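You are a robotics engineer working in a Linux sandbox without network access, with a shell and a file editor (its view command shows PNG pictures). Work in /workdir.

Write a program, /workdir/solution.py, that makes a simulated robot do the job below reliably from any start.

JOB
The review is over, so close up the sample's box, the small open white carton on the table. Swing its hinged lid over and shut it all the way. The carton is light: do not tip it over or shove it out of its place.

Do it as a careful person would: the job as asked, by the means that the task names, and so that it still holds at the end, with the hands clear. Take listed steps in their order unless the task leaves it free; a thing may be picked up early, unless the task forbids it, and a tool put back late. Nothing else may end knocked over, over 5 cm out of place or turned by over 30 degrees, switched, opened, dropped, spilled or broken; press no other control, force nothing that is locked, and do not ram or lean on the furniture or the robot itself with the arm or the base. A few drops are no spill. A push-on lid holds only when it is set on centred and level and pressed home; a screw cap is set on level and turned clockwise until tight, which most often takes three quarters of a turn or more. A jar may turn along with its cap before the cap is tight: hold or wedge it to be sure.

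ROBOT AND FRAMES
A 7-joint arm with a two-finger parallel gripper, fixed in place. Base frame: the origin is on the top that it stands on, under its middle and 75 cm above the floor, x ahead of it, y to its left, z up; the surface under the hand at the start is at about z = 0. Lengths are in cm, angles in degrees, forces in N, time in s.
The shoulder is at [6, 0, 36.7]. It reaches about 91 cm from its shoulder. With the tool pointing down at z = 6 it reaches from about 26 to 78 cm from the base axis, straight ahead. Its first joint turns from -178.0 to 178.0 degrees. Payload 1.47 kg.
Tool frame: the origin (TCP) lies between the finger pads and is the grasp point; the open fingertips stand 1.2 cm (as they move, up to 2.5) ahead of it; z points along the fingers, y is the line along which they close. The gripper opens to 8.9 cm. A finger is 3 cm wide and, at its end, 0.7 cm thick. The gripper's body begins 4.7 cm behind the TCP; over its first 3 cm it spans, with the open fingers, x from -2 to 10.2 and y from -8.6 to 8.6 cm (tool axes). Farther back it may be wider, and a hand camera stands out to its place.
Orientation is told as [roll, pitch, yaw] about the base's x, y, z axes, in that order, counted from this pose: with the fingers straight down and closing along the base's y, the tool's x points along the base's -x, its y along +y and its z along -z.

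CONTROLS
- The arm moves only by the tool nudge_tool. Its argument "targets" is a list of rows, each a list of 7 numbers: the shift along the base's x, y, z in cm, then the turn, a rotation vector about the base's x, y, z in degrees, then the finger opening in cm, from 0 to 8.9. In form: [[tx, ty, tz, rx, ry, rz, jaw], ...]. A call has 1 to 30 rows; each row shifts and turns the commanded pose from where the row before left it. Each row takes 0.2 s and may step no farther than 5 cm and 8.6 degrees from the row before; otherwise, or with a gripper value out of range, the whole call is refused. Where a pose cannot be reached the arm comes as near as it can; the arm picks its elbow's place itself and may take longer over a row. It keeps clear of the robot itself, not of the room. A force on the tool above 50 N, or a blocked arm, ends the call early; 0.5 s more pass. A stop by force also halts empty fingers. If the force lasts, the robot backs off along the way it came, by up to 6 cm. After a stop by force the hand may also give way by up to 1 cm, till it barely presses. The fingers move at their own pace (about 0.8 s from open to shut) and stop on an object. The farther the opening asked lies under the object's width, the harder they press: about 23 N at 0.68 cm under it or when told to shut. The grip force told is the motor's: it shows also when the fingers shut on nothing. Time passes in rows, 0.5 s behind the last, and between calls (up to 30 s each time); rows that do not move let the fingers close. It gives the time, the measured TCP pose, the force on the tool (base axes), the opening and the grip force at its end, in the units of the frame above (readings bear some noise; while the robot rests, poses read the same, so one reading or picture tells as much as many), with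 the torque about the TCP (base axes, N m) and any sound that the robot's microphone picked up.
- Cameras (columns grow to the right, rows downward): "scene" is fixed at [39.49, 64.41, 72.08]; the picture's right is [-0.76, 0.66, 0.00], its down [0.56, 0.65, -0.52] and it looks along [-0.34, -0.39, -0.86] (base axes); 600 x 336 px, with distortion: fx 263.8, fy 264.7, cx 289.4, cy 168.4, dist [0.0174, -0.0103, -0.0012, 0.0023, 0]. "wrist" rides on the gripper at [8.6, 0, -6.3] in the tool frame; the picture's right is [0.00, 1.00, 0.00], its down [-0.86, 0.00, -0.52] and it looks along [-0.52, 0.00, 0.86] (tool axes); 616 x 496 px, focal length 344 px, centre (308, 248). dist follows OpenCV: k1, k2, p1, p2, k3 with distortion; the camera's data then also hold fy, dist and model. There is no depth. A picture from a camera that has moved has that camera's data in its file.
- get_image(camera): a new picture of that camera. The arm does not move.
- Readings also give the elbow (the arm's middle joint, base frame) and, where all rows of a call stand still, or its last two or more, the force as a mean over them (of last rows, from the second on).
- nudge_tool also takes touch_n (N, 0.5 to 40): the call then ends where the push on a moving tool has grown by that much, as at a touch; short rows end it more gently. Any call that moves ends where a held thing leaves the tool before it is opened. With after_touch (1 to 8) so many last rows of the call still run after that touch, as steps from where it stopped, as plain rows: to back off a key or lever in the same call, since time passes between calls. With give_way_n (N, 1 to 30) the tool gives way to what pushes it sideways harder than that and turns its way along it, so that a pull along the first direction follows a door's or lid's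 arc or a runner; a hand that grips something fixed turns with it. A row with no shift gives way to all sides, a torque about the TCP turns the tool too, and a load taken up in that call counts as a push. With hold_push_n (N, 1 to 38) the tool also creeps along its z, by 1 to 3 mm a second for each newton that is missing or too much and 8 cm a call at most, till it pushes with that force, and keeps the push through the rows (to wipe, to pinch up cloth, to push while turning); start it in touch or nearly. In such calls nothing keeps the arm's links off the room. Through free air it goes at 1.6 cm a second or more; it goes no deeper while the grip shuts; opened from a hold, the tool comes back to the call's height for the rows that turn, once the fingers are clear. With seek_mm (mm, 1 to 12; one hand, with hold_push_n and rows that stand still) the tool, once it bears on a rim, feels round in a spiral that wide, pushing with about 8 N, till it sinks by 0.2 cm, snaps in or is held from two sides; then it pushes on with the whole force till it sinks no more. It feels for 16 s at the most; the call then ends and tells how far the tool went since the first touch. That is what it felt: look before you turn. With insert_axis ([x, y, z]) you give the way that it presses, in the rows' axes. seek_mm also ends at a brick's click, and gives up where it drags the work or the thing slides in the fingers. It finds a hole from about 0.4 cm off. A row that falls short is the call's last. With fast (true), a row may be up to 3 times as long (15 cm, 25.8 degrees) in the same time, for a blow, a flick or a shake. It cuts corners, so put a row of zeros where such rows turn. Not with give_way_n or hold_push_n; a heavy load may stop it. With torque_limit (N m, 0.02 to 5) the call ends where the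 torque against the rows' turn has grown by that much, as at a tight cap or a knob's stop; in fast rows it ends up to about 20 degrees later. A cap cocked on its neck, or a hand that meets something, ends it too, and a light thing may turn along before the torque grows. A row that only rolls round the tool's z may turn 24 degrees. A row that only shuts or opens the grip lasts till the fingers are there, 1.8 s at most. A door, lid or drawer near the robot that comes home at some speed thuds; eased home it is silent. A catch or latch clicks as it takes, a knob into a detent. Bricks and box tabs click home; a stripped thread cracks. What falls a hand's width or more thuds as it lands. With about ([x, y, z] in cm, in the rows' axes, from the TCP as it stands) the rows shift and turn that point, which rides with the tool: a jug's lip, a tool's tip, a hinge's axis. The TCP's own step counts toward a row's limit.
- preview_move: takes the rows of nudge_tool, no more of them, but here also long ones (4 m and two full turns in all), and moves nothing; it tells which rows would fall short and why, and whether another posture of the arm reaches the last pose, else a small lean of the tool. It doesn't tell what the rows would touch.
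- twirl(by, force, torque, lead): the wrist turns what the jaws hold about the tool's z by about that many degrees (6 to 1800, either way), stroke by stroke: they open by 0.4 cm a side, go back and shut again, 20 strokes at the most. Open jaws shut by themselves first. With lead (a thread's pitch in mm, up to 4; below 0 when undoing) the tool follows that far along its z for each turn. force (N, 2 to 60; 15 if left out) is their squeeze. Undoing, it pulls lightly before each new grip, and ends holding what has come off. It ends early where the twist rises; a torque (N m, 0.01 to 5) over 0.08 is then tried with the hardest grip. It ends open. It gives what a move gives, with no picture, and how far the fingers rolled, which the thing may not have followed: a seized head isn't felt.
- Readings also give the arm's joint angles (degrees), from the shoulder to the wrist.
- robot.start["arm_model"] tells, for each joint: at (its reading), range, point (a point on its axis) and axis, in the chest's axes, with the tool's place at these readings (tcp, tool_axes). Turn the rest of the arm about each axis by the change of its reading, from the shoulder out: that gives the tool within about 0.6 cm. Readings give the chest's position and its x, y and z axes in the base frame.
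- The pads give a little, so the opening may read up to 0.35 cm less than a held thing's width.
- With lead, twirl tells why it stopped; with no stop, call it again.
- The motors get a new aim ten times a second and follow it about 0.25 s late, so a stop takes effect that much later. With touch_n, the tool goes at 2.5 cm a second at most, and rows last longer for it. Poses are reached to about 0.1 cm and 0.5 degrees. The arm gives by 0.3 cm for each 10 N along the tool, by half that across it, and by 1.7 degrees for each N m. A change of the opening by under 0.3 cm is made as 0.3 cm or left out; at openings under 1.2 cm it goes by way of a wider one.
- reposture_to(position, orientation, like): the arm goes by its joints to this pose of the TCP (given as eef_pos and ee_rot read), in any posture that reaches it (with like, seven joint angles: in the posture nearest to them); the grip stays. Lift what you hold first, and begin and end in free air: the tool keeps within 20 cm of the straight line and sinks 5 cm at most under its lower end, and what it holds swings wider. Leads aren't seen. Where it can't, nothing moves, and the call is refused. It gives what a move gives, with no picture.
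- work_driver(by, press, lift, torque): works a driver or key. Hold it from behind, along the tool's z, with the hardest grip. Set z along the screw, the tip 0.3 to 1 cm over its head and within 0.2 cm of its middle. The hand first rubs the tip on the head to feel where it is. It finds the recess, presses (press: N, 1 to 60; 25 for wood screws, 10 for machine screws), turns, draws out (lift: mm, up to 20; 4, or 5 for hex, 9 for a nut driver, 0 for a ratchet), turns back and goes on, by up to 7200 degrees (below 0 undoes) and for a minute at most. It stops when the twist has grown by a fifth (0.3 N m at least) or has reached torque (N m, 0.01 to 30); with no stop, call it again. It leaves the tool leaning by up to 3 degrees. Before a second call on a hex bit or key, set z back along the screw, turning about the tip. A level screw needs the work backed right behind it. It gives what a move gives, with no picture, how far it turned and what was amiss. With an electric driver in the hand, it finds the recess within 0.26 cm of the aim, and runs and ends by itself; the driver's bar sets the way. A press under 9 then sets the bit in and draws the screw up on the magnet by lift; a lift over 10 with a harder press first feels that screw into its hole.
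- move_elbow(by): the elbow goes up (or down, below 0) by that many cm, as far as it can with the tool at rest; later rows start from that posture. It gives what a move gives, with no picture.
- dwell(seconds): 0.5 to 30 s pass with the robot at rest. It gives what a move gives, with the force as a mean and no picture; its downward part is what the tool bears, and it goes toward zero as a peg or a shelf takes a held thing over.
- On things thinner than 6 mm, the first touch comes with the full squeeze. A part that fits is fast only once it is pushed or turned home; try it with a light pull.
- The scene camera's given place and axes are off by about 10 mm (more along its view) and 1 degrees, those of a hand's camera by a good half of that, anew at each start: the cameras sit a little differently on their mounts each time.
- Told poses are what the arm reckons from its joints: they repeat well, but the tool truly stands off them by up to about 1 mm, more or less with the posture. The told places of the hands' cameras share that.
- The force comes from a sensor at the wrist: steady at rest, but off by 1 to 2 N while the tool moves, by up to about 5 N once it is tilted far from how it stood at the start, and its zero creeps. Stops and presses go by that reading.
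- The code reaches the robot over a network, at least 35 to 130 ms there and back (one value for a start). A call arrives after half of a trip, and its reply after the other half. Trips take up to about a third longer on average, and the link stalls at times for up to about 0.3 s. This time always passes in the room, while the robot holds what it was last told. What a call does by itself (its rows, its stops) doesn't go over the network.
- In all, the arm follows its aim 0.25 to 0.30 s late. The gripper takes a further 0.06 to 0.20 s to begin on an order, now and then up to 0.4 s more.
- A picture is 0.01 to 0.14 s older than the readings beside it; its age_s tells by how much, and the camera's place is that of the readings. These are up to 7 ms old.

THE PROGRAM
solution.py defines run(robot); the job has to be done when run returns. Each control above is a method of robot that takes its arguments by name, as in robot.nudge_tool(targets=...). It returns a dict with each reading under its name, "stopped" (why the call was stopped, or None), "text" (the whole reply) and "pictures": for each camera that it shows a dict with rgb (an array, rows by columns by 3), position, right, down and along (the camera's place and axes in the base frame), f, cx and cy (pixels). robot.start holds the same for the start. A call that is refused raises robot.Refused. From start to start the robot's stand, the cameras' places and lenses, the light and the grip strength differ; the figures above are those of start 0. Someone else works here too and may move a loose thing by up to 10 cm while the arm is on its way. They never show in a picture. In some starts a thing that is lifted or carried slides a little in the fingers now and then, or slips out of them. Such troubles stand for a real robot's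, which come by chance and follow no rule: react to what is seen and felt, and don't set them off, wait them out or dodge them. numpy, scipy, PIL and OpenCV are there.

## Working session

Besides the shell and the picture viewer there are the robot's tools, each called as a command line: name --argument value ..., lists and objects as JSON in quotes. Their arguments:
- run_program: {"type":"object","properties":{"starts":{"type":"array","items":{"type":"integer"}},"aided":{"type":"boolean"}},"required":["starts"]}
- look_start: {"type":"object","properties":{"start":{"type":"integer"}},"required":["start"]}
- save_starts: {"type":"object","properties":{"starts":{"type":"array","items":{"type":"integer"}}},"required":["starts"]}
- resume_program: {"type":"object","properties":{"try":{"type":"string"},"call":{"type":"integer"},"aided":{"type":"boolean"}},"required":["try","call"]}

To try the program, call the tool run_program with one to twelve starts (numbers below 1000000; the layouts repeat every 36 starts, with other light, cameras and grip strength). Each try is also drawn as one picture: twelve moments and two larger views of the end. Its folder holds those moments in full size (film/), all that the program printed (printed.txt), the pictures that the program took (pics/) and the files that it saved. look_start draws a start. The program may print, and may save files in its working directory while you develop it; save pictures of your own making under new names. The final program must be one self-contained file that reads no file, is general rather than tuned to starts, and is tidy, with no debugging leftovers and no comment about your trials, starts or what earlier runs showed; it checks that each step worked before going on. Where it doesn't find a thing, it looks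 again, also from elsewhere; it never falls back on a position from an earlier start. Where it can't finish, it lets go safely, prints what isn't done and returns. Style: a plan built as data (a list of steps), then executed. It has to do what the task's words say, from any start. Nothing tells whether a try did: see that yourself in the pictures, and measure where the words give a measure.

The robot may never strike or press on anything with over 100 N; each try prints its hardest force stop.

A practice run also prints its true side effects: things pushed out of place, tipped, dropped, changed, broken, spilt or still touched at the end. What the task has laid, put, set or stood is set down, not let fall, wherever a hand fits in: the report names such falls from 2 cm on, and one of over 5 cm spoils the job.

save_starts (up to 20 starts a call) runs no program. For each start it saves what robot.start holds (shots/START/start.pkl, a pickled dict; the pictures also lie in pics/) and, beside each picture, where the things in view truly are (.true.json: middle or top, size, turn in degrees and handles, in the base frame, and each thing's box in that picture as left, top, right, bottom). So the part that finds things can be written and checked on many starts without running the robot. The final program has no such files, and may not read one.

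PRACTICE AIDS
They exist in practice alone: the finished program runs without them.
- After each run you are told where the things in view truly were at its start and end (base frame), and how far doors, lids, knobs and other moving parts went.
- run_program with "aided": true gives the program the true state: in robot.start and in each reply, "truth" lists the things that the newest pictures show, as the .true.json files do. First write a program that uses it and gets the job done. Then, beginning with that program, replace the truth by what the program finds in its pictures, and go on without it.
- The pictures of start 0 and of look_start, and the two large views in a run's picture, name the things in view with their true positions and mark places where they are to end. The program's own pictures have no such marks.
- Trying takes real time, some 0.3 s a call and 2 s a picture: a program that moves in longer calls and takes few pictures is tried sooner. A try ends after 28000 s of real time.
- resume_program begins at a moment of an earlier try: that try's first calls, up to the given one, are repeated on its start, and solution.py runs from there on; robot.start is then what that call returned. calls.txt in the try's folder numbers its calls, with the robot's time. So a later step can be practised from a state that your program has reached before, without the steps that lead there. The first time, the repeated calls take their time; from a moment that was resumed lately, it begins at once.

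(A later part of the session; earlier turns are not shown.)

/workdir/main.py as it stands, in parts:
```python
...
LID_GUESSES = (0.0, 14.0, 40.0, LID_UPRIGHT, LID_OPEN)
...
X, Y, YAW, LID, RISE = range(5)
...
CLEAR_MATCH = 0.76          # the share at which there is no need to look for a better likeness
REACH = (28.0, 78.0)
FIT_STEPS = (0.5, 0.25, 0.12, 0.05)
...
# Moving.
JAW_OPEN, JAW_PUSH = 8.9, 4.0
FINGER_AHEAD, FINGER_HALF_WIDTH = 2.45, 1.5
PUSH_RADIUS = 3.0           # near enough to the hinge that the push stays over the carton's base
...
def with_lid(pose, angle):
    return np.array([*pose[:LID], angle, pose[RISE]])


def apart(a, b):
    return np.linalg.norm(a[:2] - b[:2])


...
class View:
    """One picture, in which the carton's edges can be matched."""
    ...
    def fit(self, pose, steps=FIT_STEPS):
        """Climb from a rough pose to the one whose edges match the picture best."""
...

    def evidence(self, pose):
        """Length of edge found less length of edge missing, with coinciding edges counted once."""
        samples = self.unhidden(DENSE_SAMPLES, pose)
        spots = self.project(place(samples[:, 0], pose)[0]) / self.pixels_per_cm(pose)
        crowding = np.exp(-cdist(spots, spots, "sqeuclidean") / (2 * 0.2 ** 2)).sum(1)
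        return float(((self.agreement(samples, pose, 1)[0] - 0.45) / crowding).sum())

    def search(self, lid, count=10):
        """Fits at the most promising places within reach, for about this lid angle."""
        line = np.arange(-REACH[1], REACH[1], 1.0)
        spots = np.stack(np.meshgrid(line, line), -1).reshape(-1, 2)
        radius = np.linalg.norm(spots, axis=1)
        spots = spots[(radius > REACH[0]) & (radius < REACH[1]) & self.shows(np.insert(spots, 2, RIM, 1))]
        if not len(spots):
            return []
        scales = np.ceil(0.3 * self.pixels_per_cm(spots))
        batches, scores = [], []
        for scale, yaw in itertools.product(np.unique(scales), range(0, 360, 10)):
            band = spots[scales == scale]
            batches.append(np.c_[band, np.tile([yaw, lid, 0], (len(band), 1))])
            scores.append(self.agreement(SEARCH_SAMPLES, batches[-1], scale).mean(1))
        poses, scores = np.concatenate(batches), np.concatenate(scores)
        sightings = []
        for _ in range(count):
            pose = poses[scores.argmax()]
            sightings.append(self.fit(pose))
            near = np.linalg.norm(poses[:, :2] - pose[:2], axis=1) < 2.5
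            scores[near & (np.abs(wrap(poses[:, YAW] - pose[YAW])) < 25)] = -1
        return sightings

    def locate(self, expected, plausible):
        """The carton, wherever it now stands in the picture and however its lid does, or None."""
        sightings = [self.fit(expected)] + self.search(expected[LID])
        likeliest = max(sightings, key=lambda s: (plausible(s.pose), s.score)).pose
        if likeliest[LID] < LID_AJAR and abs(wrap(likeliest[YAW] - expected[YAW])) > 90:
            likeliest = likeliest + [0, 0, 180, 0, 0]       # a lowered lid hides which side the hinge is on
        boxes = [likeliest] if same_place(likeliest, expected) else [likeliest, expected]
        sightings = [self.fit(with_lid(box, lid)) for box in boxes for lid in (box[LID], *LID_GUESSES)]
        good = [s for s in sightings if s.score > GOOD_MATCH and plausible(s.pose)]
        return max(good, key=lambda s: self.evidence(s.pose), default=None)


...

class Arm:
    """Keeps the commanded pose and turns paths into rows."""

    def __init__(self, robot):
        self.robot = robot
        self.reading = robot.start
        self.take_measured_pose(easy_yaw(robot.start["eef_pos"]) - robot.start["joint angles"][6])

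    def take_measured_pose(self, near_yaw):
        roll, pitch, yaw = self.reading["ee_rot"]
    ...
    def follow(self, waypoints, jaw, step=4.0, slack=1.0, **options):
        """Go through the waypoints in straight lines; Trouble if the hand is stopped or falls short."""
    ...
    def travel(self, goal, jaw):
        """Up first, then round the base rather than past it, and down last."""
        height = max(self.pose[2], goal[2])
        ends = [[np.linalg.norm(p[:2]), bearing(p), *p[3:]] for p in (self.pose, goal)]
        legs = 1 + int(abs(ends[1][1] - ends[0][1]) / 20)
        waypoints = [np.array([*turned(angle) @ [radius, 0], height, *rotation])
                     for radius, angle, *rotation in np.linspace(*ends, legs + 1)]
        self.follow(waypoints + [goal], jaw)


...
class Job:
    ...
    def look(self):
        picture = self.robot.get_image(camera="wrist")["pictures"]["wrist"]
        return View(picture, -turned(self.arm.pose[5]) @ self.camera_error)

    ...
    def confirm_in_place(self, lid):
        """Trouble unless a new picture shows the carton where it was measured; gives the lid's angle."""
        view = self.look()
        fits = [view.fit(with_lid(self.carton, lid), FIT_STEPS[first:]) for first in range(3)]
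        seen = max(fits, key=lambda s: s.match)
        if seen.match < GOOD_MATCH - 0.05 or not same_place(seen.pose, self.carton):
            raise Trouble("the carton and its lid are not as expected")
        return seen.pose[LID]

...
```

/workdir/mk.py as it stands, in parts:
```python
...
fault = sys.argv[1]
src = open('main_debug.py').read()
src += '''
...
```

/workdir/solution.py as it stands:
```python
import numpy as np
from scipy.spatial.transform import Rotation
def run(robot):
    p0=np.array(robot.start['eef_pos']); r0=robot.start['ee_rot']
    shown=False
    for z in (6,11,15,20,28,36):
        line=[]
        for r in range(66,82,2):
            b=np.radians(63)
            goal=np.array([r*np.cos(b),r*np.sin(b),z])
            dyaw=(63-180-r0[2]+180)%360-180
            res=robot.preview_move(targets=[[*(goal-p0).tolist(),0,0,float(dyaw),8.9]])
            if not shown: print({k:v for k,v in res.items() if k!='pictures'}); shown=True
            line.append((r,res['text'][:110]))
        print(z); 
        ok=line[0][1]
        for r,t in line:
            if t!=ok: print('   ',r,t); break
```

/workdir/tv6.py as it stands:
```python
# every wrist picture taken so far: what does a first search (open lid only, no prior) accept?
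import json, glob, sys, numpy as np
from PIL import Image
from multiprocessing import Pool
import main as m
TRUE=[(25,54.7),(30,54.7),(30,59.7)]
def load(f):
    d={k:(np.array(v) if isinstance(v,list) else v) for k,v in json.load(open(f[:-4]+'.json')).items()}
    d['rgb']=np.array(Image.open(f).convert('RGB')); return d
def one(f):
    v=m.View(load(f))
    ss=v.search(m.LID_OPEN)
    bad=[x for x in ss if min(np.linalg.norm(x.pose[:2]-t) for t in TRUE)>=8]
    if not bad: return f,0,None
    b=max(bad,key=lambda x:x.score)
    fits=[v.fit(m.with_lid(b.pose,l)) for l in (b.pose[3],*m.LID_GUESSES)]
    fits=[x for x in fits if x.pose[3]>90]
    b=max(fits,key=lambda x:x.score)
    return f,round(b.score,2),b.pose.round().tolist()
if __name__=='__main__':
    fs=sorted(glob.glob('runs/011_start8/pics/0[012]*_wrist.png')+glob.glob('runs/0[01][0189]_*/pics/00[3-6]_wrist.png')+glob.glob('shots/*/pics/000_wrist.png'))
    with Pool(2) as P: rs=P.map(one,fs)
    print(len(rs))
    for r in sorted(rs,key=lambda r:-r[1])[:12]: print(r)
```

```bash
cd /workdir && python - <<'EOF'
s = open('main_debug.py').read()

def rep(a, b):
    global s
    assert s.count(a) == 1, (s.count(a), a)
    s = s.replace(a, b)

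rep('''JAW_OPEN, JAW_PUSH = 8.9, 4.0
''', '''SHOULDER = np.array([6.0, 0.0])
REACH_AT_HEIGHT = ((20.0, 36.0), (71.0, 66.0))  # from the shoulder's axis, with the fingers down
JAW_OPEN, JAW_PUSH = 8.9, 4.0
''')
rep('''class Arm:
''', '''def within_reach(pose):
    offset = pose[:2] - SHOULDER
    share = min(1.0, np.interp(pose[2], *REACH_AT_HEIGHT) / np.linalg.norm(offset))
    return np.array([*(SHOULDER + share * offset), *pose[2:]])


class Arm:
''')
rep('self.follow(waypoints + [goal], jaw)', 'self.follow([within_reach(pose) for pose in waypoints + [goal]], jaw)')
rep('REACH = (28.0, 78.0)', 'SEARCH_RADII = (28.0, 78.0)')
rep('line = np.arange(-REACH[1], REACH[1], 1.0)', 'nearest, farthest = SEARCH_RADII\n        line = np.arange(-farthest, farthest, 1.0)')
rep('(radius > REACH[0]) & (radius < REACH[1])', '(radius > nearest) & (radius < farthest)')
open('main_debug.py', 'w').write(s)
EOF
grep -v DEBUG main_debug.py > main.py
ls runs/012_start8/pics runs/012_start12/pics runs/012_start15/pics | grep -v json | tr '\n' ' '
cat > tv8.py <<'EOF'
import glob, numpy as np, main as m
from tv6 import load
for run,xy in (('012_start8',(30.15,54.8)),('012_start12',(30.15,54.8)),('012_start15',(30.15,59.9))):
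    for f in sorted(glob.glob(f'runs/{run}/pics/*_wrist.png')):
        n=int(f.split('/')[-1][:3])
        if n<24: continue
        v=m.View(load(f))
        if not 18<v.position[2]<24: continue
        e=np.array([*xy,333.5,21,-0.5])
        r=[v.fit(e,m.FIT_STEPS[k:]) for k in range(3)]
        print(f[5:], [(round(s.score,2),round(s.pose[3]),round(s.pose[4],1)) for s in r])
EOF
python tv8.py
```

```text
runs/012_start12/pics: 000_scene.png 000_wrist.png 003_wrist.png 006_wrist.png 009_wrist.png 012_wrist.png 015_wrist.png 017_wrist.png 020_wrist.png 023_wrist.png 027_wrist.png 031_wrist.png 034_wrist.png 037_wrist.png 040_wrist.png 043_wrist.png 045_wrist.png 048_wrist.png 054_wrist.png  runs/012_start15/pics: 000_scene.png 000_wrist.png 003_wrist.png 006_wrist.png 009_wrist.png 012_wrist.png 014_wrist.png 017_wrist.png 019_wrist.png 022_wrist.png 026_wrist.png 035_wrist.png 038_wrist.png 041_wrist.png 044_wrist.png 046_wrist.png 049_wrist.png 051_wrist.png 057_wrist.png  runs/012_start8/pics: 000_scene.png 000_wrist.png 003_wrist.png 006_wrist.png 009_wrist.png 012_wrist.png 014_wrist.png 017_wrist.png 020_wrist.png 024_wrist.png 028_wrist.png 031_wrist.png 035_wrist.png 038_wrist.png 041_wrist.png 044_wrist.png 046_wrist.png 049_wrist.png 052_wrist.png 058_wrist.png 012_start8/pics/031_wrist.png [(0.62, 7, np.float64(-0.4)), (0.86, 24, np.float64(-0.4)), (0.81, 24, np.float64(-0.2))]
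012_start8/pics/038_wrist.png [(0.82, 11, np.float64(-0.2)), (0.86, 23, np.float64(-0.5)), (0.73, 25, np.float64(-0.1))]
012_start8/pics/041_wrist.png [(0.79, 7, np.float64(-0.2)), (0.76, 11, np.float64(0.0)), (0.66, 24, np.float64(-0.3))]
012_start8/pics/044_wrist.png [(0.9, 21, np.float64(-0.3)), (0.9, 21, np.float64(-0.3)), (0.4, 14, np.float64(-0.5))]
012_start8/pics/046_wrist.png [(0.88, 24, np.float64(-0.5)), (0.88, 24, np.float64(-0.5)), (0.65, 15, np.float64(-0.5))]
012_start12/pics/034_wrist.png [(0.75, 12, np.float64(-0.6)), (0.85, 24, np.float64(-0.8)), (0.4, 19, np.float64(-0.4))]
012_start12/pics/037_wrist.png [(0.8, 8, np.float64(-0.5)), (0.8, 8, np.float64(-0.5)), (0.87, 22, np.float64(-0.8))]
012_start12/pics/040_wrist.png [(0.9, 21, np.float64(-0.7)), (0.9, 21, np.float64(-0.7)), (0.85, 20, np.float64(-0.5))]
012_start12/pics/043_wrist.png [(0.9, 24, np.float64(-0.8)), (0.9, 24, np.float64(-0.8)), (0.89, 23, np.float64(-0.8))]
012_start15/pics/038_wrist.png [(0.74, 11, np.float64(-0.6)), (0.84, 23, np.float64(-0.7)), (0.36, 17, np.float64(-0.5))]
012_start15/pics/041_wrist.png [(0.8, 7, np.float64(-0.3)), (0.8, 7, np.float64(-0.3)), (0.57, 22, np.float64(-0.9))]
012_start15/pics/044_wrist.png [(0.89, 21, np.float64(-0.6)), (0.89, 21, np.float64(-0.6)), (0.87, 20, np.float64(-0.4))]
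012_start15/pics/046_wrist.png [(0.89, 23, np.float64(-0.8)), (0.89, 23, np.float64(-0.8)), (0.89, 23, np.float64(-0.8))]
```

```bash
cd /workdir && python - <<'EOF'
s = open('main_debug.py').read()

def rep(a, b):
    global s
    assert s.count(a) == 1, (s.count(a), a)
    s = s.replace(a, b)

rep('''    def evidence(self, pose):
''', '''    def fits(self, pose):
        """Fits that begin at several scales: a coarse one reaches far, a fine one keeps close edges apart."""
        return [self.fit(pose, FIT_STEPS[first:]) for first in range(3)]

    def evidence(self, pose):
''')
rep('''sightings = [self.fit(with_lid(box, lid)) for box in boxes for lid in (box[LID], *LID_GUESSES)]''',
    '''sightings = [s for box in boxes for lid in (box[LID], *LID_GUESSES) for s in self.fits(with_lid(box, lid))]''')
rep('''        view = self.look()
        fits = [view.fit(with_lid(self.carton, lid), FIT_STEPS[first:]) for first in range(3)]
        seen = max(fits, key=lambda s: s.match)
''', '''        seen = max(self.look().fits(with_lid(self.carton, lid)), key=lambda s: s.match)
''')
open('main_debug.py', 'w').write(s)
EOF
grep -v DEBUG main_debug.py > main.py
cat > tv9.py <<'EOF'
import glob, time, numpy as np, main as m
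from multiprocessing import Pool
from tv6 import load
XY={13:(30.1,59.9),15:(30.1,59.9),75:(25.1,54.9),6:(25.1,54.9)}
def one(a):
    f,lid=a
    n=int(f.split('start')[1].split('/')[0])
    t=time.process_time()
    s=m.View(load(f)).locate(np.array([*XY.get(n,(30.1,54.9)),333.8,lid,-0.3]),lambda p:True)
    return f"{f[5:]} exp {lid} -> {s and (round(s.score,2),s.pose.round(1).tolist())} {time.process_time()-t:.1f}s"
if __name__=='__main__':
    jobs=[(sorted(glob.glob(d+'/pics/*_wrist.png'))[-1],0) for d in sorted(glob.glob('runs/01[012]_*'))]
    jobs+=[(f'runs/012_start{s}/pics/{n:03d}_wrist.png',0) for s,n in ((8,24),(12,27),(15,26))]
    jobs+=[(f'runs/012_start{s}/pics/{n:03d}_wrist.png',21) for s,ns in ((8,(31,38,41)),(12,(34,37)),(15,(38,41))) for n in ns]
    jobs+=[(f'runs/010_start{s}/pics/{n:03d}_wrist.png',130) for s,ns in ((75,(3,6,9,12)),) for n in ns]
    with Pool(2) as P:
        for r in P.imap(one,jobs): print(r)
EOF
OMP_NUM_THREADS=1 OPENBLAS_NUM_THREADS=1 python tv9.py
```

```text
010_start13/pics/026_wrist.png exp 0 -> (0.9, [30.2, 60.2, 334.0, 0.0, -0.1]) 2.3s
010_start41/pics/027_wrist.png exp 0 -> (0.85, [30.6, 55.3, 332.5, 4.2, -0.6]) 3.6s
010_start50/pics/026_wrist.png exp 0 -> (0.86, [30.0, 55.7, 333.5, 4.3, -0.3]) 3.3s
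010_start68/pics/029_wrist.png exp 0 -> (0.85, [30.1, 54.9, 334.0, 4.0, -0.2]) 2.2s
010_start75/pics/027_wrist.png exp 0 -> (0.86, [24.4, 54.3, 333.5, 3.4, -1.6]) 3.2s
010_start86/pics/026_wrist.png exp 0 -> (0.84, [30.3, 54.8, 333.8, 3.9, -0.5]) 2.2s
011_start10/pics/048_wrist.png exp 0 -> (0.87, [30.0, 54.2, 333.5, 4.2, -1.1]) 3.1s
011_start5/pics/048_wrist.png exp 0 -> (0.81, [30.1, 54.4, 333.1, 2.9, 0.2]) 1.9s
011_start6/pics/048_wrist.png exp 0 -> (0.87, [23.8, 54.8, 334.0, 3.7, -1.1]) 3.2s
011_start8/pics/057_wrist.png exp 0 -> (0.85, [30.5, 54.3, 334.1, 3.5, -0.3]) 3.2s
012_start12/pics/054_wrist.png exp 0 -> (0.86, [29.6, 54.9, 332.2, 3.2, -0.7]) 2.1s
012_start15/pics/057_wrist.png exp 0 -> (0.86, [29.7, 60.2, 333.5, 3.8, -0.6]) 2.1s
012_start8/pics/058_wrist.png exp 0 -> (0.86, [30.4, 54.3, 333.7, 3.8, -0.3]) 3.1s
012_start8/pics/024_wrist.png exp 0 -> (0.9, [30.3, 54.2, 333.8, 20.3, -0.2]) 3.0s
012_start12/pics/027_wrist.png exp 0 -> (0.9, [29.5, 54.8, 332.6, 20.3, -0.6]) 2.0s
012_start15/pics/026_wrist.png exp 0 -> (0.9, [29.7, 60.2, 333.8, 21.0, -0.5]) 2.3s
012_start8/pics/031_wrist.png exp 21 -> (0.86, [30.8, 54.9, 334.3, 23.8, -0.3]) 4.1s
012_start8/pics/038_wrist.png exp 21 -> (0.86, [30.9, 54.8, 334.3, 23.7, -0.5]) 3.5s
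012_start8/pics/041_wrist.png exp 21 -> (0.88, [29.5, 54.4, 334.4, 20.7, -0.4]) 3.3s
012_start12/pics/034_wrist.png exp 21 -> (0.85, [29.8, 54.2, 332.5, 23.4, -0.8]) 4.2s
012_start12/pics/037_wrist.png exp 21 -> (0.87, [30.1, 55.2, 332.8, 22.3, -0.8]) 2.5s
012_start15/pics/038_wrist.png exp 21 -> (0.84, [29.6, 59.6, 333.7, 22.6, -0.6]) 2.5s
012_start15/pics/041_wrist.png exp 21 -> (0.87, [30.3, 60.3, 333.8, 22.1, -0.6]) 2.3s
010_start75/pics/003_wrist.png exp 130 -> (0.86, [24.2, 53.9, 333.5, 128.7, -1.9]) 4.5s
010_start75/pics/006_wrist.png exp 130 -> (0.87, [25.7, 53.8, 333.4, 129.9, -1.9]) 3.3s
010_start75/pics/009_wrist.png exp 130 -> (0.84, [24.0, 55.2, 333.5, 130.5, -2.0]) 3.8s
010_start75/pics/012_wrist.png exp 130 -> (0.83, [24.2, 53.9, 333.4, 133.6, -2.0]) 4.3s
```

```bash
cd /workdir && python mk.py '
_locate = View.locate
_find = Job.find
_rounds = []
def _blind(self, expected, plausible):
    if len(_rounds) <= 3:
        return None
    return _locate(self, expected, plausible)
View.locate = _blind
def _counted(job):
    _rounds.append(1)
    _find(job)
PLAN[0] = Step(PLAN[0].name, _counted, PLAN[0].retry_from)
' && python -c "import solution"
```

```text
(no output)
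```

run_program --starts '[6,17]'

```text
start 6: the program ran to its end; ended at 226 s after 80 calls; force stops 0; side effects: none; picture: runs/014_start6/film.png
truly, at the start (base frame, cm): small carton lid middle [23.2, 51.0, 5.1], turned to 130.0 degrees (shut 0.0, open 150.0); torch button middle [30.5, 2.5, 2.8], slid to -0.0 (shut 0.0, open 0.2); pocket torch middle [30.0, 4.0, 1.5], turned -72.0 degrees; turntable button middle [46.7, 18.0, 1.8], slid to -0.0 (shut 0.0, open 0.2); steel parts dish middle [40.5, 25.0, 1.5], turned -90.0 degrees; digital scale middle [25.0, 25.0, 1.1], turned -90.0 degrees; calliper slider middle [18.3, 10.6, 0.7], slid to 1.2 (shut 0.0, open 14.5); wristwatch middle [42.0, -1.0, 0.5], turned -86.0 degrees; digital calliper middle [17.4, 4.9, 0.4], turned -90.0 degrees; turntable platter middle [56.0, 18.0, 3.3], turned to -0.0 degrees (shut 0.0, open 360.0); display turntable middle [54.5, 18.0, 1.4], turned -90.0 degrees; marker pen middle [52.0, -3.0, 0.9], turned -96.0 degrees; star driver middle [63.2, 2.2, 7.6], turned -90.0 degrees; star driver middle [63.2, -1.9, 7.6], turned -90.0 degrees; star driver middle [63.2, -5.9, 7.6], turned -90.0 degrees; driver block middle [63.0, -2.0, 3.8], turned -90.0 degrees
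truly, at the end (base frame, cm): small carton lid middle [25.3, 55.1, 2.9], turned to -0.0 degrees (shut 0.0, open 150.0); carton middle [25.2, 54.9, 1.5], turned -27.0 degrees; pocket clip middle [37.3, 50.2, 0.2], turned -94.0 degrees; zip bag middle [38.0, 49.7, 0.4], its own corners [[36.5, 53.1, 0.2], [35.7, 46.9, 0.4], [39.7, 46.4, 0.5], [40.3, 52.7, 0.5]], 100% lying open; table cloth middle [42.1, 70.0, 0.0], its own corners [[14.9, 99.4, 0.1], [13.9, 38.6, 0.1], [69.2, 39.3, 0.1], [69.5, 100.7, 0.1]], 100% lying open; scale power button middle [19.4, 29.6, 1.8], slid to -0.0 (shut 0.0, open 0.2); ruler middle [54.5, 74.0, 0.2], turned -109.0 degrees; digital scale middle [25.0, 25.0, 1.1], turned -90.0 degrees; steel parts dish middle [40.5, 25.0, 1.5], turned -90.0 degrees; tare button middle [19.4, 20.4, 1.8], slid to -0.0 (shut 0.0, open 0.2)
truly, parts that move: small carton lid turns from 0 (shut) to 150 (open) degrees: 130 at the start, -0 to 130 on the way, -0 at the end; torch button slides from 0 (shut) to 2 (open) mm: -0 at the start, -0 to -0 on the way, -0 at the end; turntable button slides from 0 (shut) to 2 (open) mm: -0 at the start, -0 to -0 on the way, -0 at the end; calliper slider slides from 0 (shut) to 145 (open) mm: 12 at the start, 12 to 12 on the way, 12 at the end; turntable platter turns from 0 (shut) to 360 (open) degrees: -0 at the start, -0 to -0 on the way, -0 at the end; dial turns from 0 (shut) to 355 (open) degrees: 0 at the start, 0 to 0 on the way, 0 at the end; ink pad lid turns from 0 (shut) to 150 (open) degrees: -0 at the start, -0 to -0 on the way, -0 at the end; spray bottle trigger turns from 0 (shut) to 20 (open) degrees: -0 at the start, -0 to -0 on the way, -0 at the end
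DEBUG find [24. 54.] None
DEBUG find [ 38. -53.] None
DEBUG find [ 32. -55.] None
DEBUG find [ 60. -22.] None
DEBUG find [60. 22.] None
DEBUG find [32. 55.] None
DEBUG find [-11.  63.] None
DEBUG find [-11. -63.] None
Could not find the carton: the carton is nowhere in sight.
DEBUG find [24. 54.] None
DEBUG find [ 38. -53.] None
DEBUG find [ 32. -55.] None
DEBUG find [ 60. -22.] None
DEBUG find [60. 22.] None
DEBUG find [32. 55.] None
DEBUG find [-11.  63.] None
DEBUG find [-11. -63.] None
Could not find the carton: the carton is nowhere in sight.
DEBUG find [24. 54.] None
DEBUG find [ 38. -53.] None
DEBUG find [ 32. -55.] None
DEBUG find [-11. -63.] None
DEBUG find [ 60. -22.] None
DEBUG find [60. 22.] None
DEBUG find [32. 55.] None
DEBUG find [-11.  63.] None
Could not find the carton: the carton is nowhere in sight.
DEBUG   scores [(130, 0.86)]DEBUG find [24. 54.] [24.0, 55.0, 334.0, 130.0, -1.0]
DEBUG   scores [(129, 0.88)]DEBUG   scores [(132, 0.85)]DEBUG   scores [(131, 0.8)]DEBUG solved [25.03 54.75  0.65 -1.11] 0.03
DEBUG confirm [0.1, 0.1, 0.0, -0.5, 0.1] 0.83
DEBUG confirm [0.1, 0.1, 0.1, 1.6, 0.1] 0.84
DEBUG confirm [0.1, 0.0, -0.6, -111.6, 0.4] 0.84
DEBUG press 0.35 0.03 5.7
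DEBUG   scores [(3, 0.85)]DEBUG check [25.2, 55.0, 332.8, 3.2, -1.0]
The carton is shut.

start 17: the program ran to its end; ended at 185 s after 76 calls; force stops 0; side effects: none; picture: runs/014_start17/film.png
truly, at the start (base frame, cm): small carton lid middle [28.2, 56.0, 5.1], turned to 130.0 degrees (shut 0.0, open 150.0); steel parts dish middle [45.5, 30.0, 1.5], turned -90.0 degrees; turntable button middle [51.7, 23.0, 1.8], slid to -0.0 (shut 0.0, open 0.2); digital scale middle [30.0, 30.0, 1.1], turned -90.0 degrees; turntable platter middle [61.0, 23.0, 3.3], turned to -0.0 degrees (shut 0.0, open 360.0); scale power button middle [24.4, 34.6, 1.8], slid to -0.0 (shut 0.0, open 0.2); tare button middle [24.4, 25.4, 1.8], slid to -0.0 (shut 0.0, open 0.2); display turntable middle [59.5, 23.0, 1.4], turned -90.0 degrees; torch button middle [35.5, 7.5, 2.8], slid to -0.0 (shut 0.0, open 0.2); pocket torch middle [35.0, 9.0, 1.5], turned -72.0 degrees; zip bag middle [43.0, 54.7, 0.4], its own corners [[41.5, 58.1, 0.2], [40.7, 51.9, 0.4], [44.7, 51.5, 0.5], [45.3, 57.7, 0.5]], 100% lying open; pocket clip middle [42.3, 55.2, 0.2], turned -94.0 degrees; calliper slider middle [23.3, 15.6, 0.7], slid to 1.2 (shut 0.0, open 14.5); star driver middle [68.2, 7.2, 7.6], turned -90.0 degrees; wristwatch middle [47.0, 4.0, 0.5], turned -86.0 degrees; digital calliper middle [22.4, 9.9, 0.4], turned -90.0 degrees
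truly, at the end (base frame, cm): small carton lid middle [30.2, 60.2, 2.9], turned to -0.0 degrees (shut 0.0, open 150.0); carton middle [30.1, 60.0, 1.5], turned -25.0 degrees; pocket clip middle [42.3, 55.2, 0.2], turned -94.0 degrees; clip screw middle [43.8, 56.6, 0.2], turned -61.0 degrees; zip bag middle [43.0, 54.7, 0.4], its own corners [[41.4, 58.1, 0.2], [40.7, 51.9, 0.4], [44.7, 51.4, 0.5], [45.3, 57.7, 0.5]], 100% lying open; clip screw middle [44.0, 55.8, 0.2], turned 12.0 degrees; table cloth middle [47.0, 74.9, 0.0], its own corners [[19.9, 104.3, 0.1], [18.9, 43.6, 0.1], [74.2, 44.3, 0.1], [74.4, 105.7, 0.1]], 100% lying open; scale power button middle [24.4, 34.6, 1.8], slid to -0.0 (shut 0.0, open 0.2); ruler middle [59.5, 79.0, 0.2], turned -109.0 degrees; digital scale middle [30.0, 30.0, 1.1], turned -90.0 degrees; steel parts dish middle [45.5, 30.0, 1.5], turned -90.0 degrees; tare button middle [24.4, 25.4, 1.8], slid to -0.0 (shut 0.0, open 0.2)
truly, parts that move: small carton lid turns from 0 (shut) to 150 (open) degrees: 130 at the start, -0 to 130 on the way, -0 at the end; turntable button slides from 0 (shut) to 2 (open) mm: -0 at the start, -0 to -0 on the way, -0 at the end; turntable platter turns from 0 (shut) to 360 (open) degrees: -0 at the start, -0 to -0 on the way, -0 at the end; scale power button slides from 0 (shut) to 2 (open) mm: -0 at the start, -0 to -0 on the way, -0 at the end; tare button slides from 0 (shut) to 2 (open) mm: -0 at the start, -0 to -0 on the way, -0 at the end; torch button slides from 0 (shut) to 2 (open) mm: -0 at the start, -0 to -0 on the way, -0 at the end; calliper slider slides from 0 (shut) to 145 (open) mm: 12 at the start, 12 to 12 on the way, 12 at the end; dial turns from 0 (shut) to 355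 (open) degrees: 0 at the start, 0 to 0 on the way, 0 at the end
DEBUG find [32. 60.] None
DEBUG find [31. 34.] None
DEBUG find [32. 55.] None
DEBUG find [60. 22.] None
DEBUG find [ 60. -22.] None
DEBUG find [ 32. -55.] None
DEBUG find [-11. -63.] None
DEBUG find [-11.  63.] None
Could not find the carton: the carton is nowhere in sight.
DEBUG find [32. 60.] None
DEBUG find [31. 34.] None
DEBUG find [32. 55.] None
DEBUG find [-11.  63.] None
DEBUG find [60. 22.] None
DEBUG find [ 60. -22.] None
DEBUG find [ 32. -55.] None
DEBUG find [-11. -63.] None
Could not find the carton: the carton is nowhere in sight.
DEBUG find [32. 60.] None
DEBUG find [31. 34.] None
DEBUG find [32. 55.] None
DEBUG find [60. 22.] None
DEBUG find [ 60. -22.] None
DEBUG find [ 32. -55.] None
DEBUG find [-11. -63.] None
DEBUG find [-11.  63.] None
Could not find the carton: the carton is nowhere in sight.
DEBUG   scores [(132, 0.86)]DEBUG find [32. 60.] [31.0, 60.0, 334.0, 129.0, -1.0]
DEBUG   scores [(130, 0.86)]DEBUG   scores [(131, 0.87)]DEBUG   scores [(132, 0.84)]DEBUG solved [30.06 59.85 -0.29  0.27] 0.02
DEBUG confirm [0.1, 0.2, -0.2, -0.1, 0.1] 0.81
DEBUG confirm [0.1, 0.1, -0.2, -0.2, 0.1] 0.84
DEBUG confirm [0.1, 0.0, 0.6, -111.9, 0.3] 0.82
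DEBUG press 0.35 0.05 4.7
DEBUG   scores [(4, 0.86)]DEBUG check [30.2, 60.1, 334.6, 3.9, -0.4]
The carton is shut.
```

```bash
cd /workdir && python mk.py '
_follow = Arm.follow
def _cut(self, waypoints, jaw, **kw):
    if len(waypoints) == 11 and "cut" not in _fired:
        _fired.append("cut")
        n = 2 + int(self.robot.start["pictures"]["wrist"]["rgb"].sum()) % 6
        print("FAULT swing cut at", n)
        _follow(self, waypoints[:n], jaw, **kw)
        raise Trouble("injected stop")
    return _follow(self, waypoints, jaw, **kw)
Arm.follow = _cut
' && python -c "import solution"
```

```text
(no output)
```

run_program --starts '[19,20,22]'

```text
start 19: the program ran to its end; ended at 100 s after 36 calls; force stops 0; side effects: none; picture: runs/015_start19/film.png
truly, at the start (base frame, cm): small carton lid middle [28.2, 56.0, 5.1], turned to 130.0 degrees (shut 0.0, open 150.0); turntable button middle [51.7, 23.0, 1.8], slid to -0.0 (shut 0.0, open 0.2); torch button middle [35.5, 7.5, 2.8], slid to -0.0 (shut 0.0, open 0.2); steel parts dish middle [45.5, 30.0, 1.5], turned -90.0 degrees; pocket torch middle [35.0, 9.0, 1.5], turned -72.0 degrees; digital scale middle [30.0, 30.0, 1.1], turned -90.0 degrees; tare button middle [24.4, 25.4, 1.8], slid to -0.0 (shut 0.0, open 0.2); calliper slider middle [23.3, 15.6, 0.7], slid to 1.2 (shut 0.0, open 14.5); turntable platter middle [61.0, 23.0, 3.3], turned to -0.0 degrees (shut 0.0, open 360.0); wristwatch middle [47.0, 4.0, 0.5], turned -86.0 degrees; display turntable middle [59.5, 23.0, 1.4], turned -90.0 degrees; digital calliper middle [22.4, 9.9, 0.4], turned -90.0 degrees; scale power button middle [24.4, 34.6, 1.8], slid to -0.0 (shut 0.0, open 0.2); marker pen middle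 [57.0, 2.0, 0.9], turned -96.0 degrees; star driver middle [68.2, 7.2, 7.6], turned -90.0 degrees; star driver middle [68.2, 3.1, 7.6], turned -90.0 degrees
truly, at the end (base frame, cm): small carton lid middle [30.3, 60.1, 2.9], turned to -0.0 degrees (shut 0.0, open 150.0); carton middle [30.2, 59.9, 1.5], turned -26.0 degrees; pocket clip middle [42.3, 55.2, 0.2], turned -94.0 degrees; clip screw middle [43.8, 56.6, 0.2], turned -61.0 degrees; zip bag middle [43.0, 54.7, 0.4], its own corners [[41.5, 58.1, 0.2], [40.7, 51.9, 0.4], [44.7, 51.4, 0.5], [45.3, 57.7, 0.5]], 100% lying open; clip screw middle [44.0, 55.8, 0.2], turned 12.0 degrees; table cloth middle [47.1, 74.9, 0.0], its own corners [[19.9, 104.3, 0.1], [18.9, 43.5, 0.1], [74.2, 44.3, 0.1], [74.5, 105.7, 0.1]], 100% lying open; scale power button middle [24.4, 34.6, 1.8], slid to -0.0 (shut 0.0, open 0.2); ruler middle [59.5, 78.9, 0.2], turned -109.0 degrees; digital scale middle [30.0, 30.0, 1.1], turned -90.0 degrees; steel parts dish middle [45.5, 30.0, 1.5], turned -90.0 degrees; tare button middle [24.4, 25.4, 1.8], slid to -0.0 (shut 0.0, open 0.2)
truly, parts that move: small carton lid turns from 0 (shut) to 150 (open) degrees: 130 at the start, -0 to 130 on the way, -0 at the end; turntable button slides from 0 (shut) to 2 (open) mm: -0 at the start, -0 to -0 on the way, -0 at the end; torch button slides from 0 (shut) to 2 (open) mm: -0 at the start, -0 to -0 on the way, -0 at the end; tare button slides from 0 (shut) to 2 (open) mm: -0 at the start, -0 to -0 on the way, -0 at the end; calliper slider slides from 0 (shut) to 145 (open) mm: 12 at the start, 12 to 12 on the way, 12 at the end; turntable platter turns from 0 (shut) to 360 (open) degrees: -0 at the start, -0 to -0 on the way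, -0 at the end; scale power button slides from 0 (shut) to 2 (open) mm: -0 at the start, -0 to -0 on the way, -0 at the end
DEBUG   scores [(128, 0.87)]DEBUG find [30. 59.] [31.0, 60.0, 333.0, 128.0, -1.0]
DEBUG   scores [(130, 0.87)]DEBUG   scores [(130, 0.86)]DEBUG   scores [(133, 0.83)]DEBUG solved [30.01 59.78 -0.16  0.3 ] 0.03
DEBUG confirm [0.1, 0.1, 0.0, 0.5, -0.2] 0.81
DEBUG confirm [0.1, 0.2, -0.1, 0.7, -0.0] 0.83
FAULT swing cut at 5
Could not swing the lid over: injected stop.
DEBUG   scores [(139, 0.68)]DEBUG find [30. 60.] [30.0, 60.0, 333.0, 46.0, -1.0]
DEBUG   scores [(61, 0.87)]DEBUG find [32. 55.] [30.0, 60.0, 333.0, 61.0, -1.0]
DEBUG   scores [(76, 0.76)]DEBUG   scores [(61, 0.82)]DEBUG   scores [(61, 0.82)]DEBUG solved [ 3.002e+01  5.983e+01 -8.000e-02  1.000e-02] 0.02
DEBUG confirm [0.0, -0.0, 0.0, 0.2, -0.1] 0.86
DEBUG confirm [-0.0, 0.0, -0.2, 1.1, -0.1] 0.75
DEBUG confirm [-0.0, 0.1, -0.2, -42.5, 0.0] 0.81
DEBUG press 0.35 0.00 4.5
DEBUG   scores [(4, 0.84)]DEBUG check [30.1, 60.0, 333.4, 4.2, -0.5]
The carton is shut.

start 20: the program ran to its end; ended at 91 s after 34 calls; force stops 0; side effects: none; picture: runs/015_start20/film.png
truly, at the start (base frame, cm): small carton lid middle [28.2, 51.0, 5.1], turned to 130.0 degrees (shut 0.0, open 150.0); harmonica middle [30.0, 55.0, 1.3], turned -28.0 degrees; carton middle [30.0, 54.7, 1.5], turned -26.0 degrees; scale power button middle [24.4, 29.6, 1.8], slid to -0.0 (shut 0.0, open 0.2)
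truly, at the end (base frame, cm): small carton lid middle [30.4, 55.5, 2.9], turned to -0.0 degrees (shut 0.0, open 150.0); carton middle [30.3, 55.3, 1.5], turned -27.0 degrees; pocket clip middle [42.2, 50.2, 0.2], turned -94.0 degrees; zip bag middle [43.0, 49.7, 0.4], its own corners [[41.4, 53.1, 0.2], [40.7, 46.9, 0.4], [44.6, 46.4, 0.5], [45.3, 52.7, 0.5]], 100% lying open; clip screw middle [44.0, 50.8, 0.2], turned 13.0 degrees; table cloth middle [47.0, 69.9, 0.0], its own corners [[19.9, 99.3, 0.1], [18.9, 38.5, 0.1], [74.2, 39.3, 0.1], [74.4, 100.7, 0.1]], 100% lying open; scale power button middle [24.4, 29.6, 1.8], slid to -0.0 (shut 0.0, open 0.2); ruler middle [59.5, 73.9, 0.2], turned -109.0 degrees; digital scale middle [30.0, 25.0, 1.1], turned -90.0 degrees; steel parts dish middle [45.5, 25.0, 1.5], turned -90.0 degrees; tare button middle [24.4, 20.4, 1.8], slid to -0.0 (shut 0.0, open 0.2)
truly, parts that move: small carton lid turns from 0 (shut) to 150 (open) degrees: 130 at the start, -0 to 130 on the way, -0 at the end; scale power button slides from 0 (shut) to 2 (open) mm: -0 at the start, -0 to -0 on the way, -0 at the end; tare button slides from 0 (shut) to 2 (open) mm: -0 at the start, -0 to -0 on the way, -0 at the end; turntable button slides from 0 (shut) to 2 (open) mm: -0 at the start, -0 to -0 on the way, -0 at the end; calliper slider slides from 0 (shut) to 145 (open) mm: 12 at the start, 12 to 12 on the way, 12 at the end
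DEBUG   scores [(130, 0.84)]DEBUG find [31. 55.] [30.0, 55.0, -26.0, 129.0, -1.0]
DEBUG   scores [(131, 0.87)]DEBUG   scores [(129, 0.83)]DEBUG   scores [(136, 0.84)]DEBUG solved [ 3.003e+01  5.484e+01  3.600e-01 -3.000e-02] 0.04
DEBUG confirm [0.1, 0.2, 0.0, 1.5, -0.1] 0.82
DEBUG confirm [0.1, 0.1, 0.0, 1.0, -0.1] 0.84
FAULT swing cut at 5
Could not swing the lid over: injected stop.
DEBUG   scores [(76, 0.72)]DEBUG find [30. 55.] [30.0, 55.0, 334.0, 60.0, -1.0]
DEBUG   scores [(76, 0.71)]DEBUG   scores [(76, 0.72)]DEBUG   scores [(61, 0.83)]DEBUG solved [ 3.008e+01  5.492e+01 -6.000e-02  2.000e-02] 0.02
DEBUG confirm [0.0, 0.1, 0.0, 0.0, 0.1] 0.87
DEBUG confirm [0.0, 0.0, 0.0, -1.0, 0.2] 0.74
DEBUG confirm [0.1, 0.2, 0.0, -47.0, 0.2] 0.77
DEBUG press 0.35 0.02 5.4
DEBUG   scores [(4, 0.85)]DEBUG check [30.3, 55.4, 333.1, 3.7, -0.5]
The carton is shut.

start 22: the program ran to its end; ended at 95 s after 34 calls; force stops 0; side effects: none; picture: runs/015_start22/film.png
truly, at the start (base frame, cm): small carton lid middle [28.2, 51.0, 5.1], turned to 130.0 degrees (shut 0.0, open 150.0); scale power button middle [24.4, 29.6, 1.8], slid to -0.0 (shut 0.0, open 0.2); tare button middle [24.4, 20.4, 1.8], slid to -0.0 (shut 0.0, open 0.2); digital scale middle [30.0, 25.0, 1.1], turned -90.0 degrees; harmonica middle [30.0, 55.0, 1.3], turned -28.0 degrees; carton middle [30.0, 54.7, 1.5], turned -26.0 degrees; calliper slider middle [23.3, 10.6, 0.7], slid to 1.2 (shut 0.0, open 14.5); pocket clip middle [42.3, 50.2, 0.2], turned -94.0 degrees; zip bag middle [43.1, 49.7, 0.4], its own corners [[41.5, 53.1, 0.2], [40.7, 46.9, 0.4], [44.7, 46.5, 0.5], [45.3, 52.7, 0.5]], 100% lying open; steel parts dish middle [45.5, 25.0, 1.5], turned -90.0 degrees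; digital calliper middle [22.4, 4.9, 0.4], turned -90.0 degrees
truly, at the end (base frame, cm): small carton lid middle [30.2, 55.2, 2.9], turned to -0.0 degrees (shut 0.0, open 150.0); carton middle [30.1, 55.0, 1.5], turned -26.0 degrees; pocket clip middle [42.2, 50.2, 0.2], turned -94.0 degrees; zip bag middle [43.0, 49.7, 0.4], its own corners [[41.4, 53.1, 0.2], [40.7, 46.9, 0.4], [44.6, 46.4, 0.5], [45.2, 52.7, 0.5]], 100% lying open; clip screw middle [44.0, 50.8, 0.2], turned 13.0 degrees; table cloth middle [47.0, 70.0, 0.0], its own corners [[19.9, 99.4, 0.1], [18.8, 38.6, 0.1], [74.1, 39.3, 0.1], [74.5, 100.7, 0.1]], 100% lying open; scale power button middle [24.4, 29.6, 1.8], slid to -0.0 (shut 0.0, open 0.2); ruler middle [59.5, 74.0, 0.2], turned -109.0 degrees; digital scale middle [30.0, 25.0, 1.1], turned -90.0 degrees; steel parts dish middle [45.5, 25.0, 1.5], turned -90.0 degrees; tare button middle [24.4, 20.4, 1.8], slid to -0.0 (shut 0.0, open 0.2)
truly, parts that move: small carton lid turns from 0 (shut) to 150 (open) degrees: 130 at the start, -0 to 130 on the way, -0 at the end; scale power button slides from 0 (shut) to 2 (open) mm: -0 at the start, -0 to -0 on the way, -0 at the end; tare button slides from 0 (shut) to 2 (open) mm: -0 at the start, -0 to -0 on the way, -0 at the end; calliper slider slides from 0 (shut) to 145 (open) mm: 12 at the start, 12 to 12 on the way, 12 at the end; turntable button slides from 0 (shut) to 2 (open) mm: -0 at the start, -0 to -0 on the way, -0 at the end
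DEBUG   scores [(130, 0.85)]DEBUG find [30. 55.] [30.0, 55.0, 334.0, 130.0, 0.0]
DEBUG   scores [(131, 0.87)]DEBUG   scores [(131, 0.88)]DEBUG   scores [(133, 0.86)]DEBUG solved [30.15 54.8  -0.26  0.16] 0.01
DEBUG confirm [-0.0, 0.2, -0.1, 0.2, 0.0] 0.82
DEBUG confirm [0.0, 0.1, -0.4, 1.0, 0.1] 0.83
FAULT swing cut at 2
Could not swing the lid over: injected stop.
DEBUG   scores [(79, 0.83)]DEBUG find [30. 55.] [30.0, 55.0, 335.0, 79.0, -0.0]
DEBUG   scores [(81, 0.86)]DEBUG   scores [(81, 0.84)]DEBUG   scores [(80, 0.84)]DEBUG solved [ 3.018e+01  5.494e+01 -6.000e-02  5.000e-02] 0.03
DEBUG confirm [-0.0, 0.1, 0.0, 0.0, 0.1] 0.87
DEBUG confirm [-0.1, 0.0, 0.0, 0.0, -0.1] 0.85
DEBUG confirm [-0.0, -0.0, 0.2, -62.5, 0.1] 0.82
DEBUG press 0.35 -0.02 4.7
DEBUG   scores [(4, 0.85)]DEBUG check [30.2, 55.1, 334.6, 4.2, 0.3]
The carton is shut.
```

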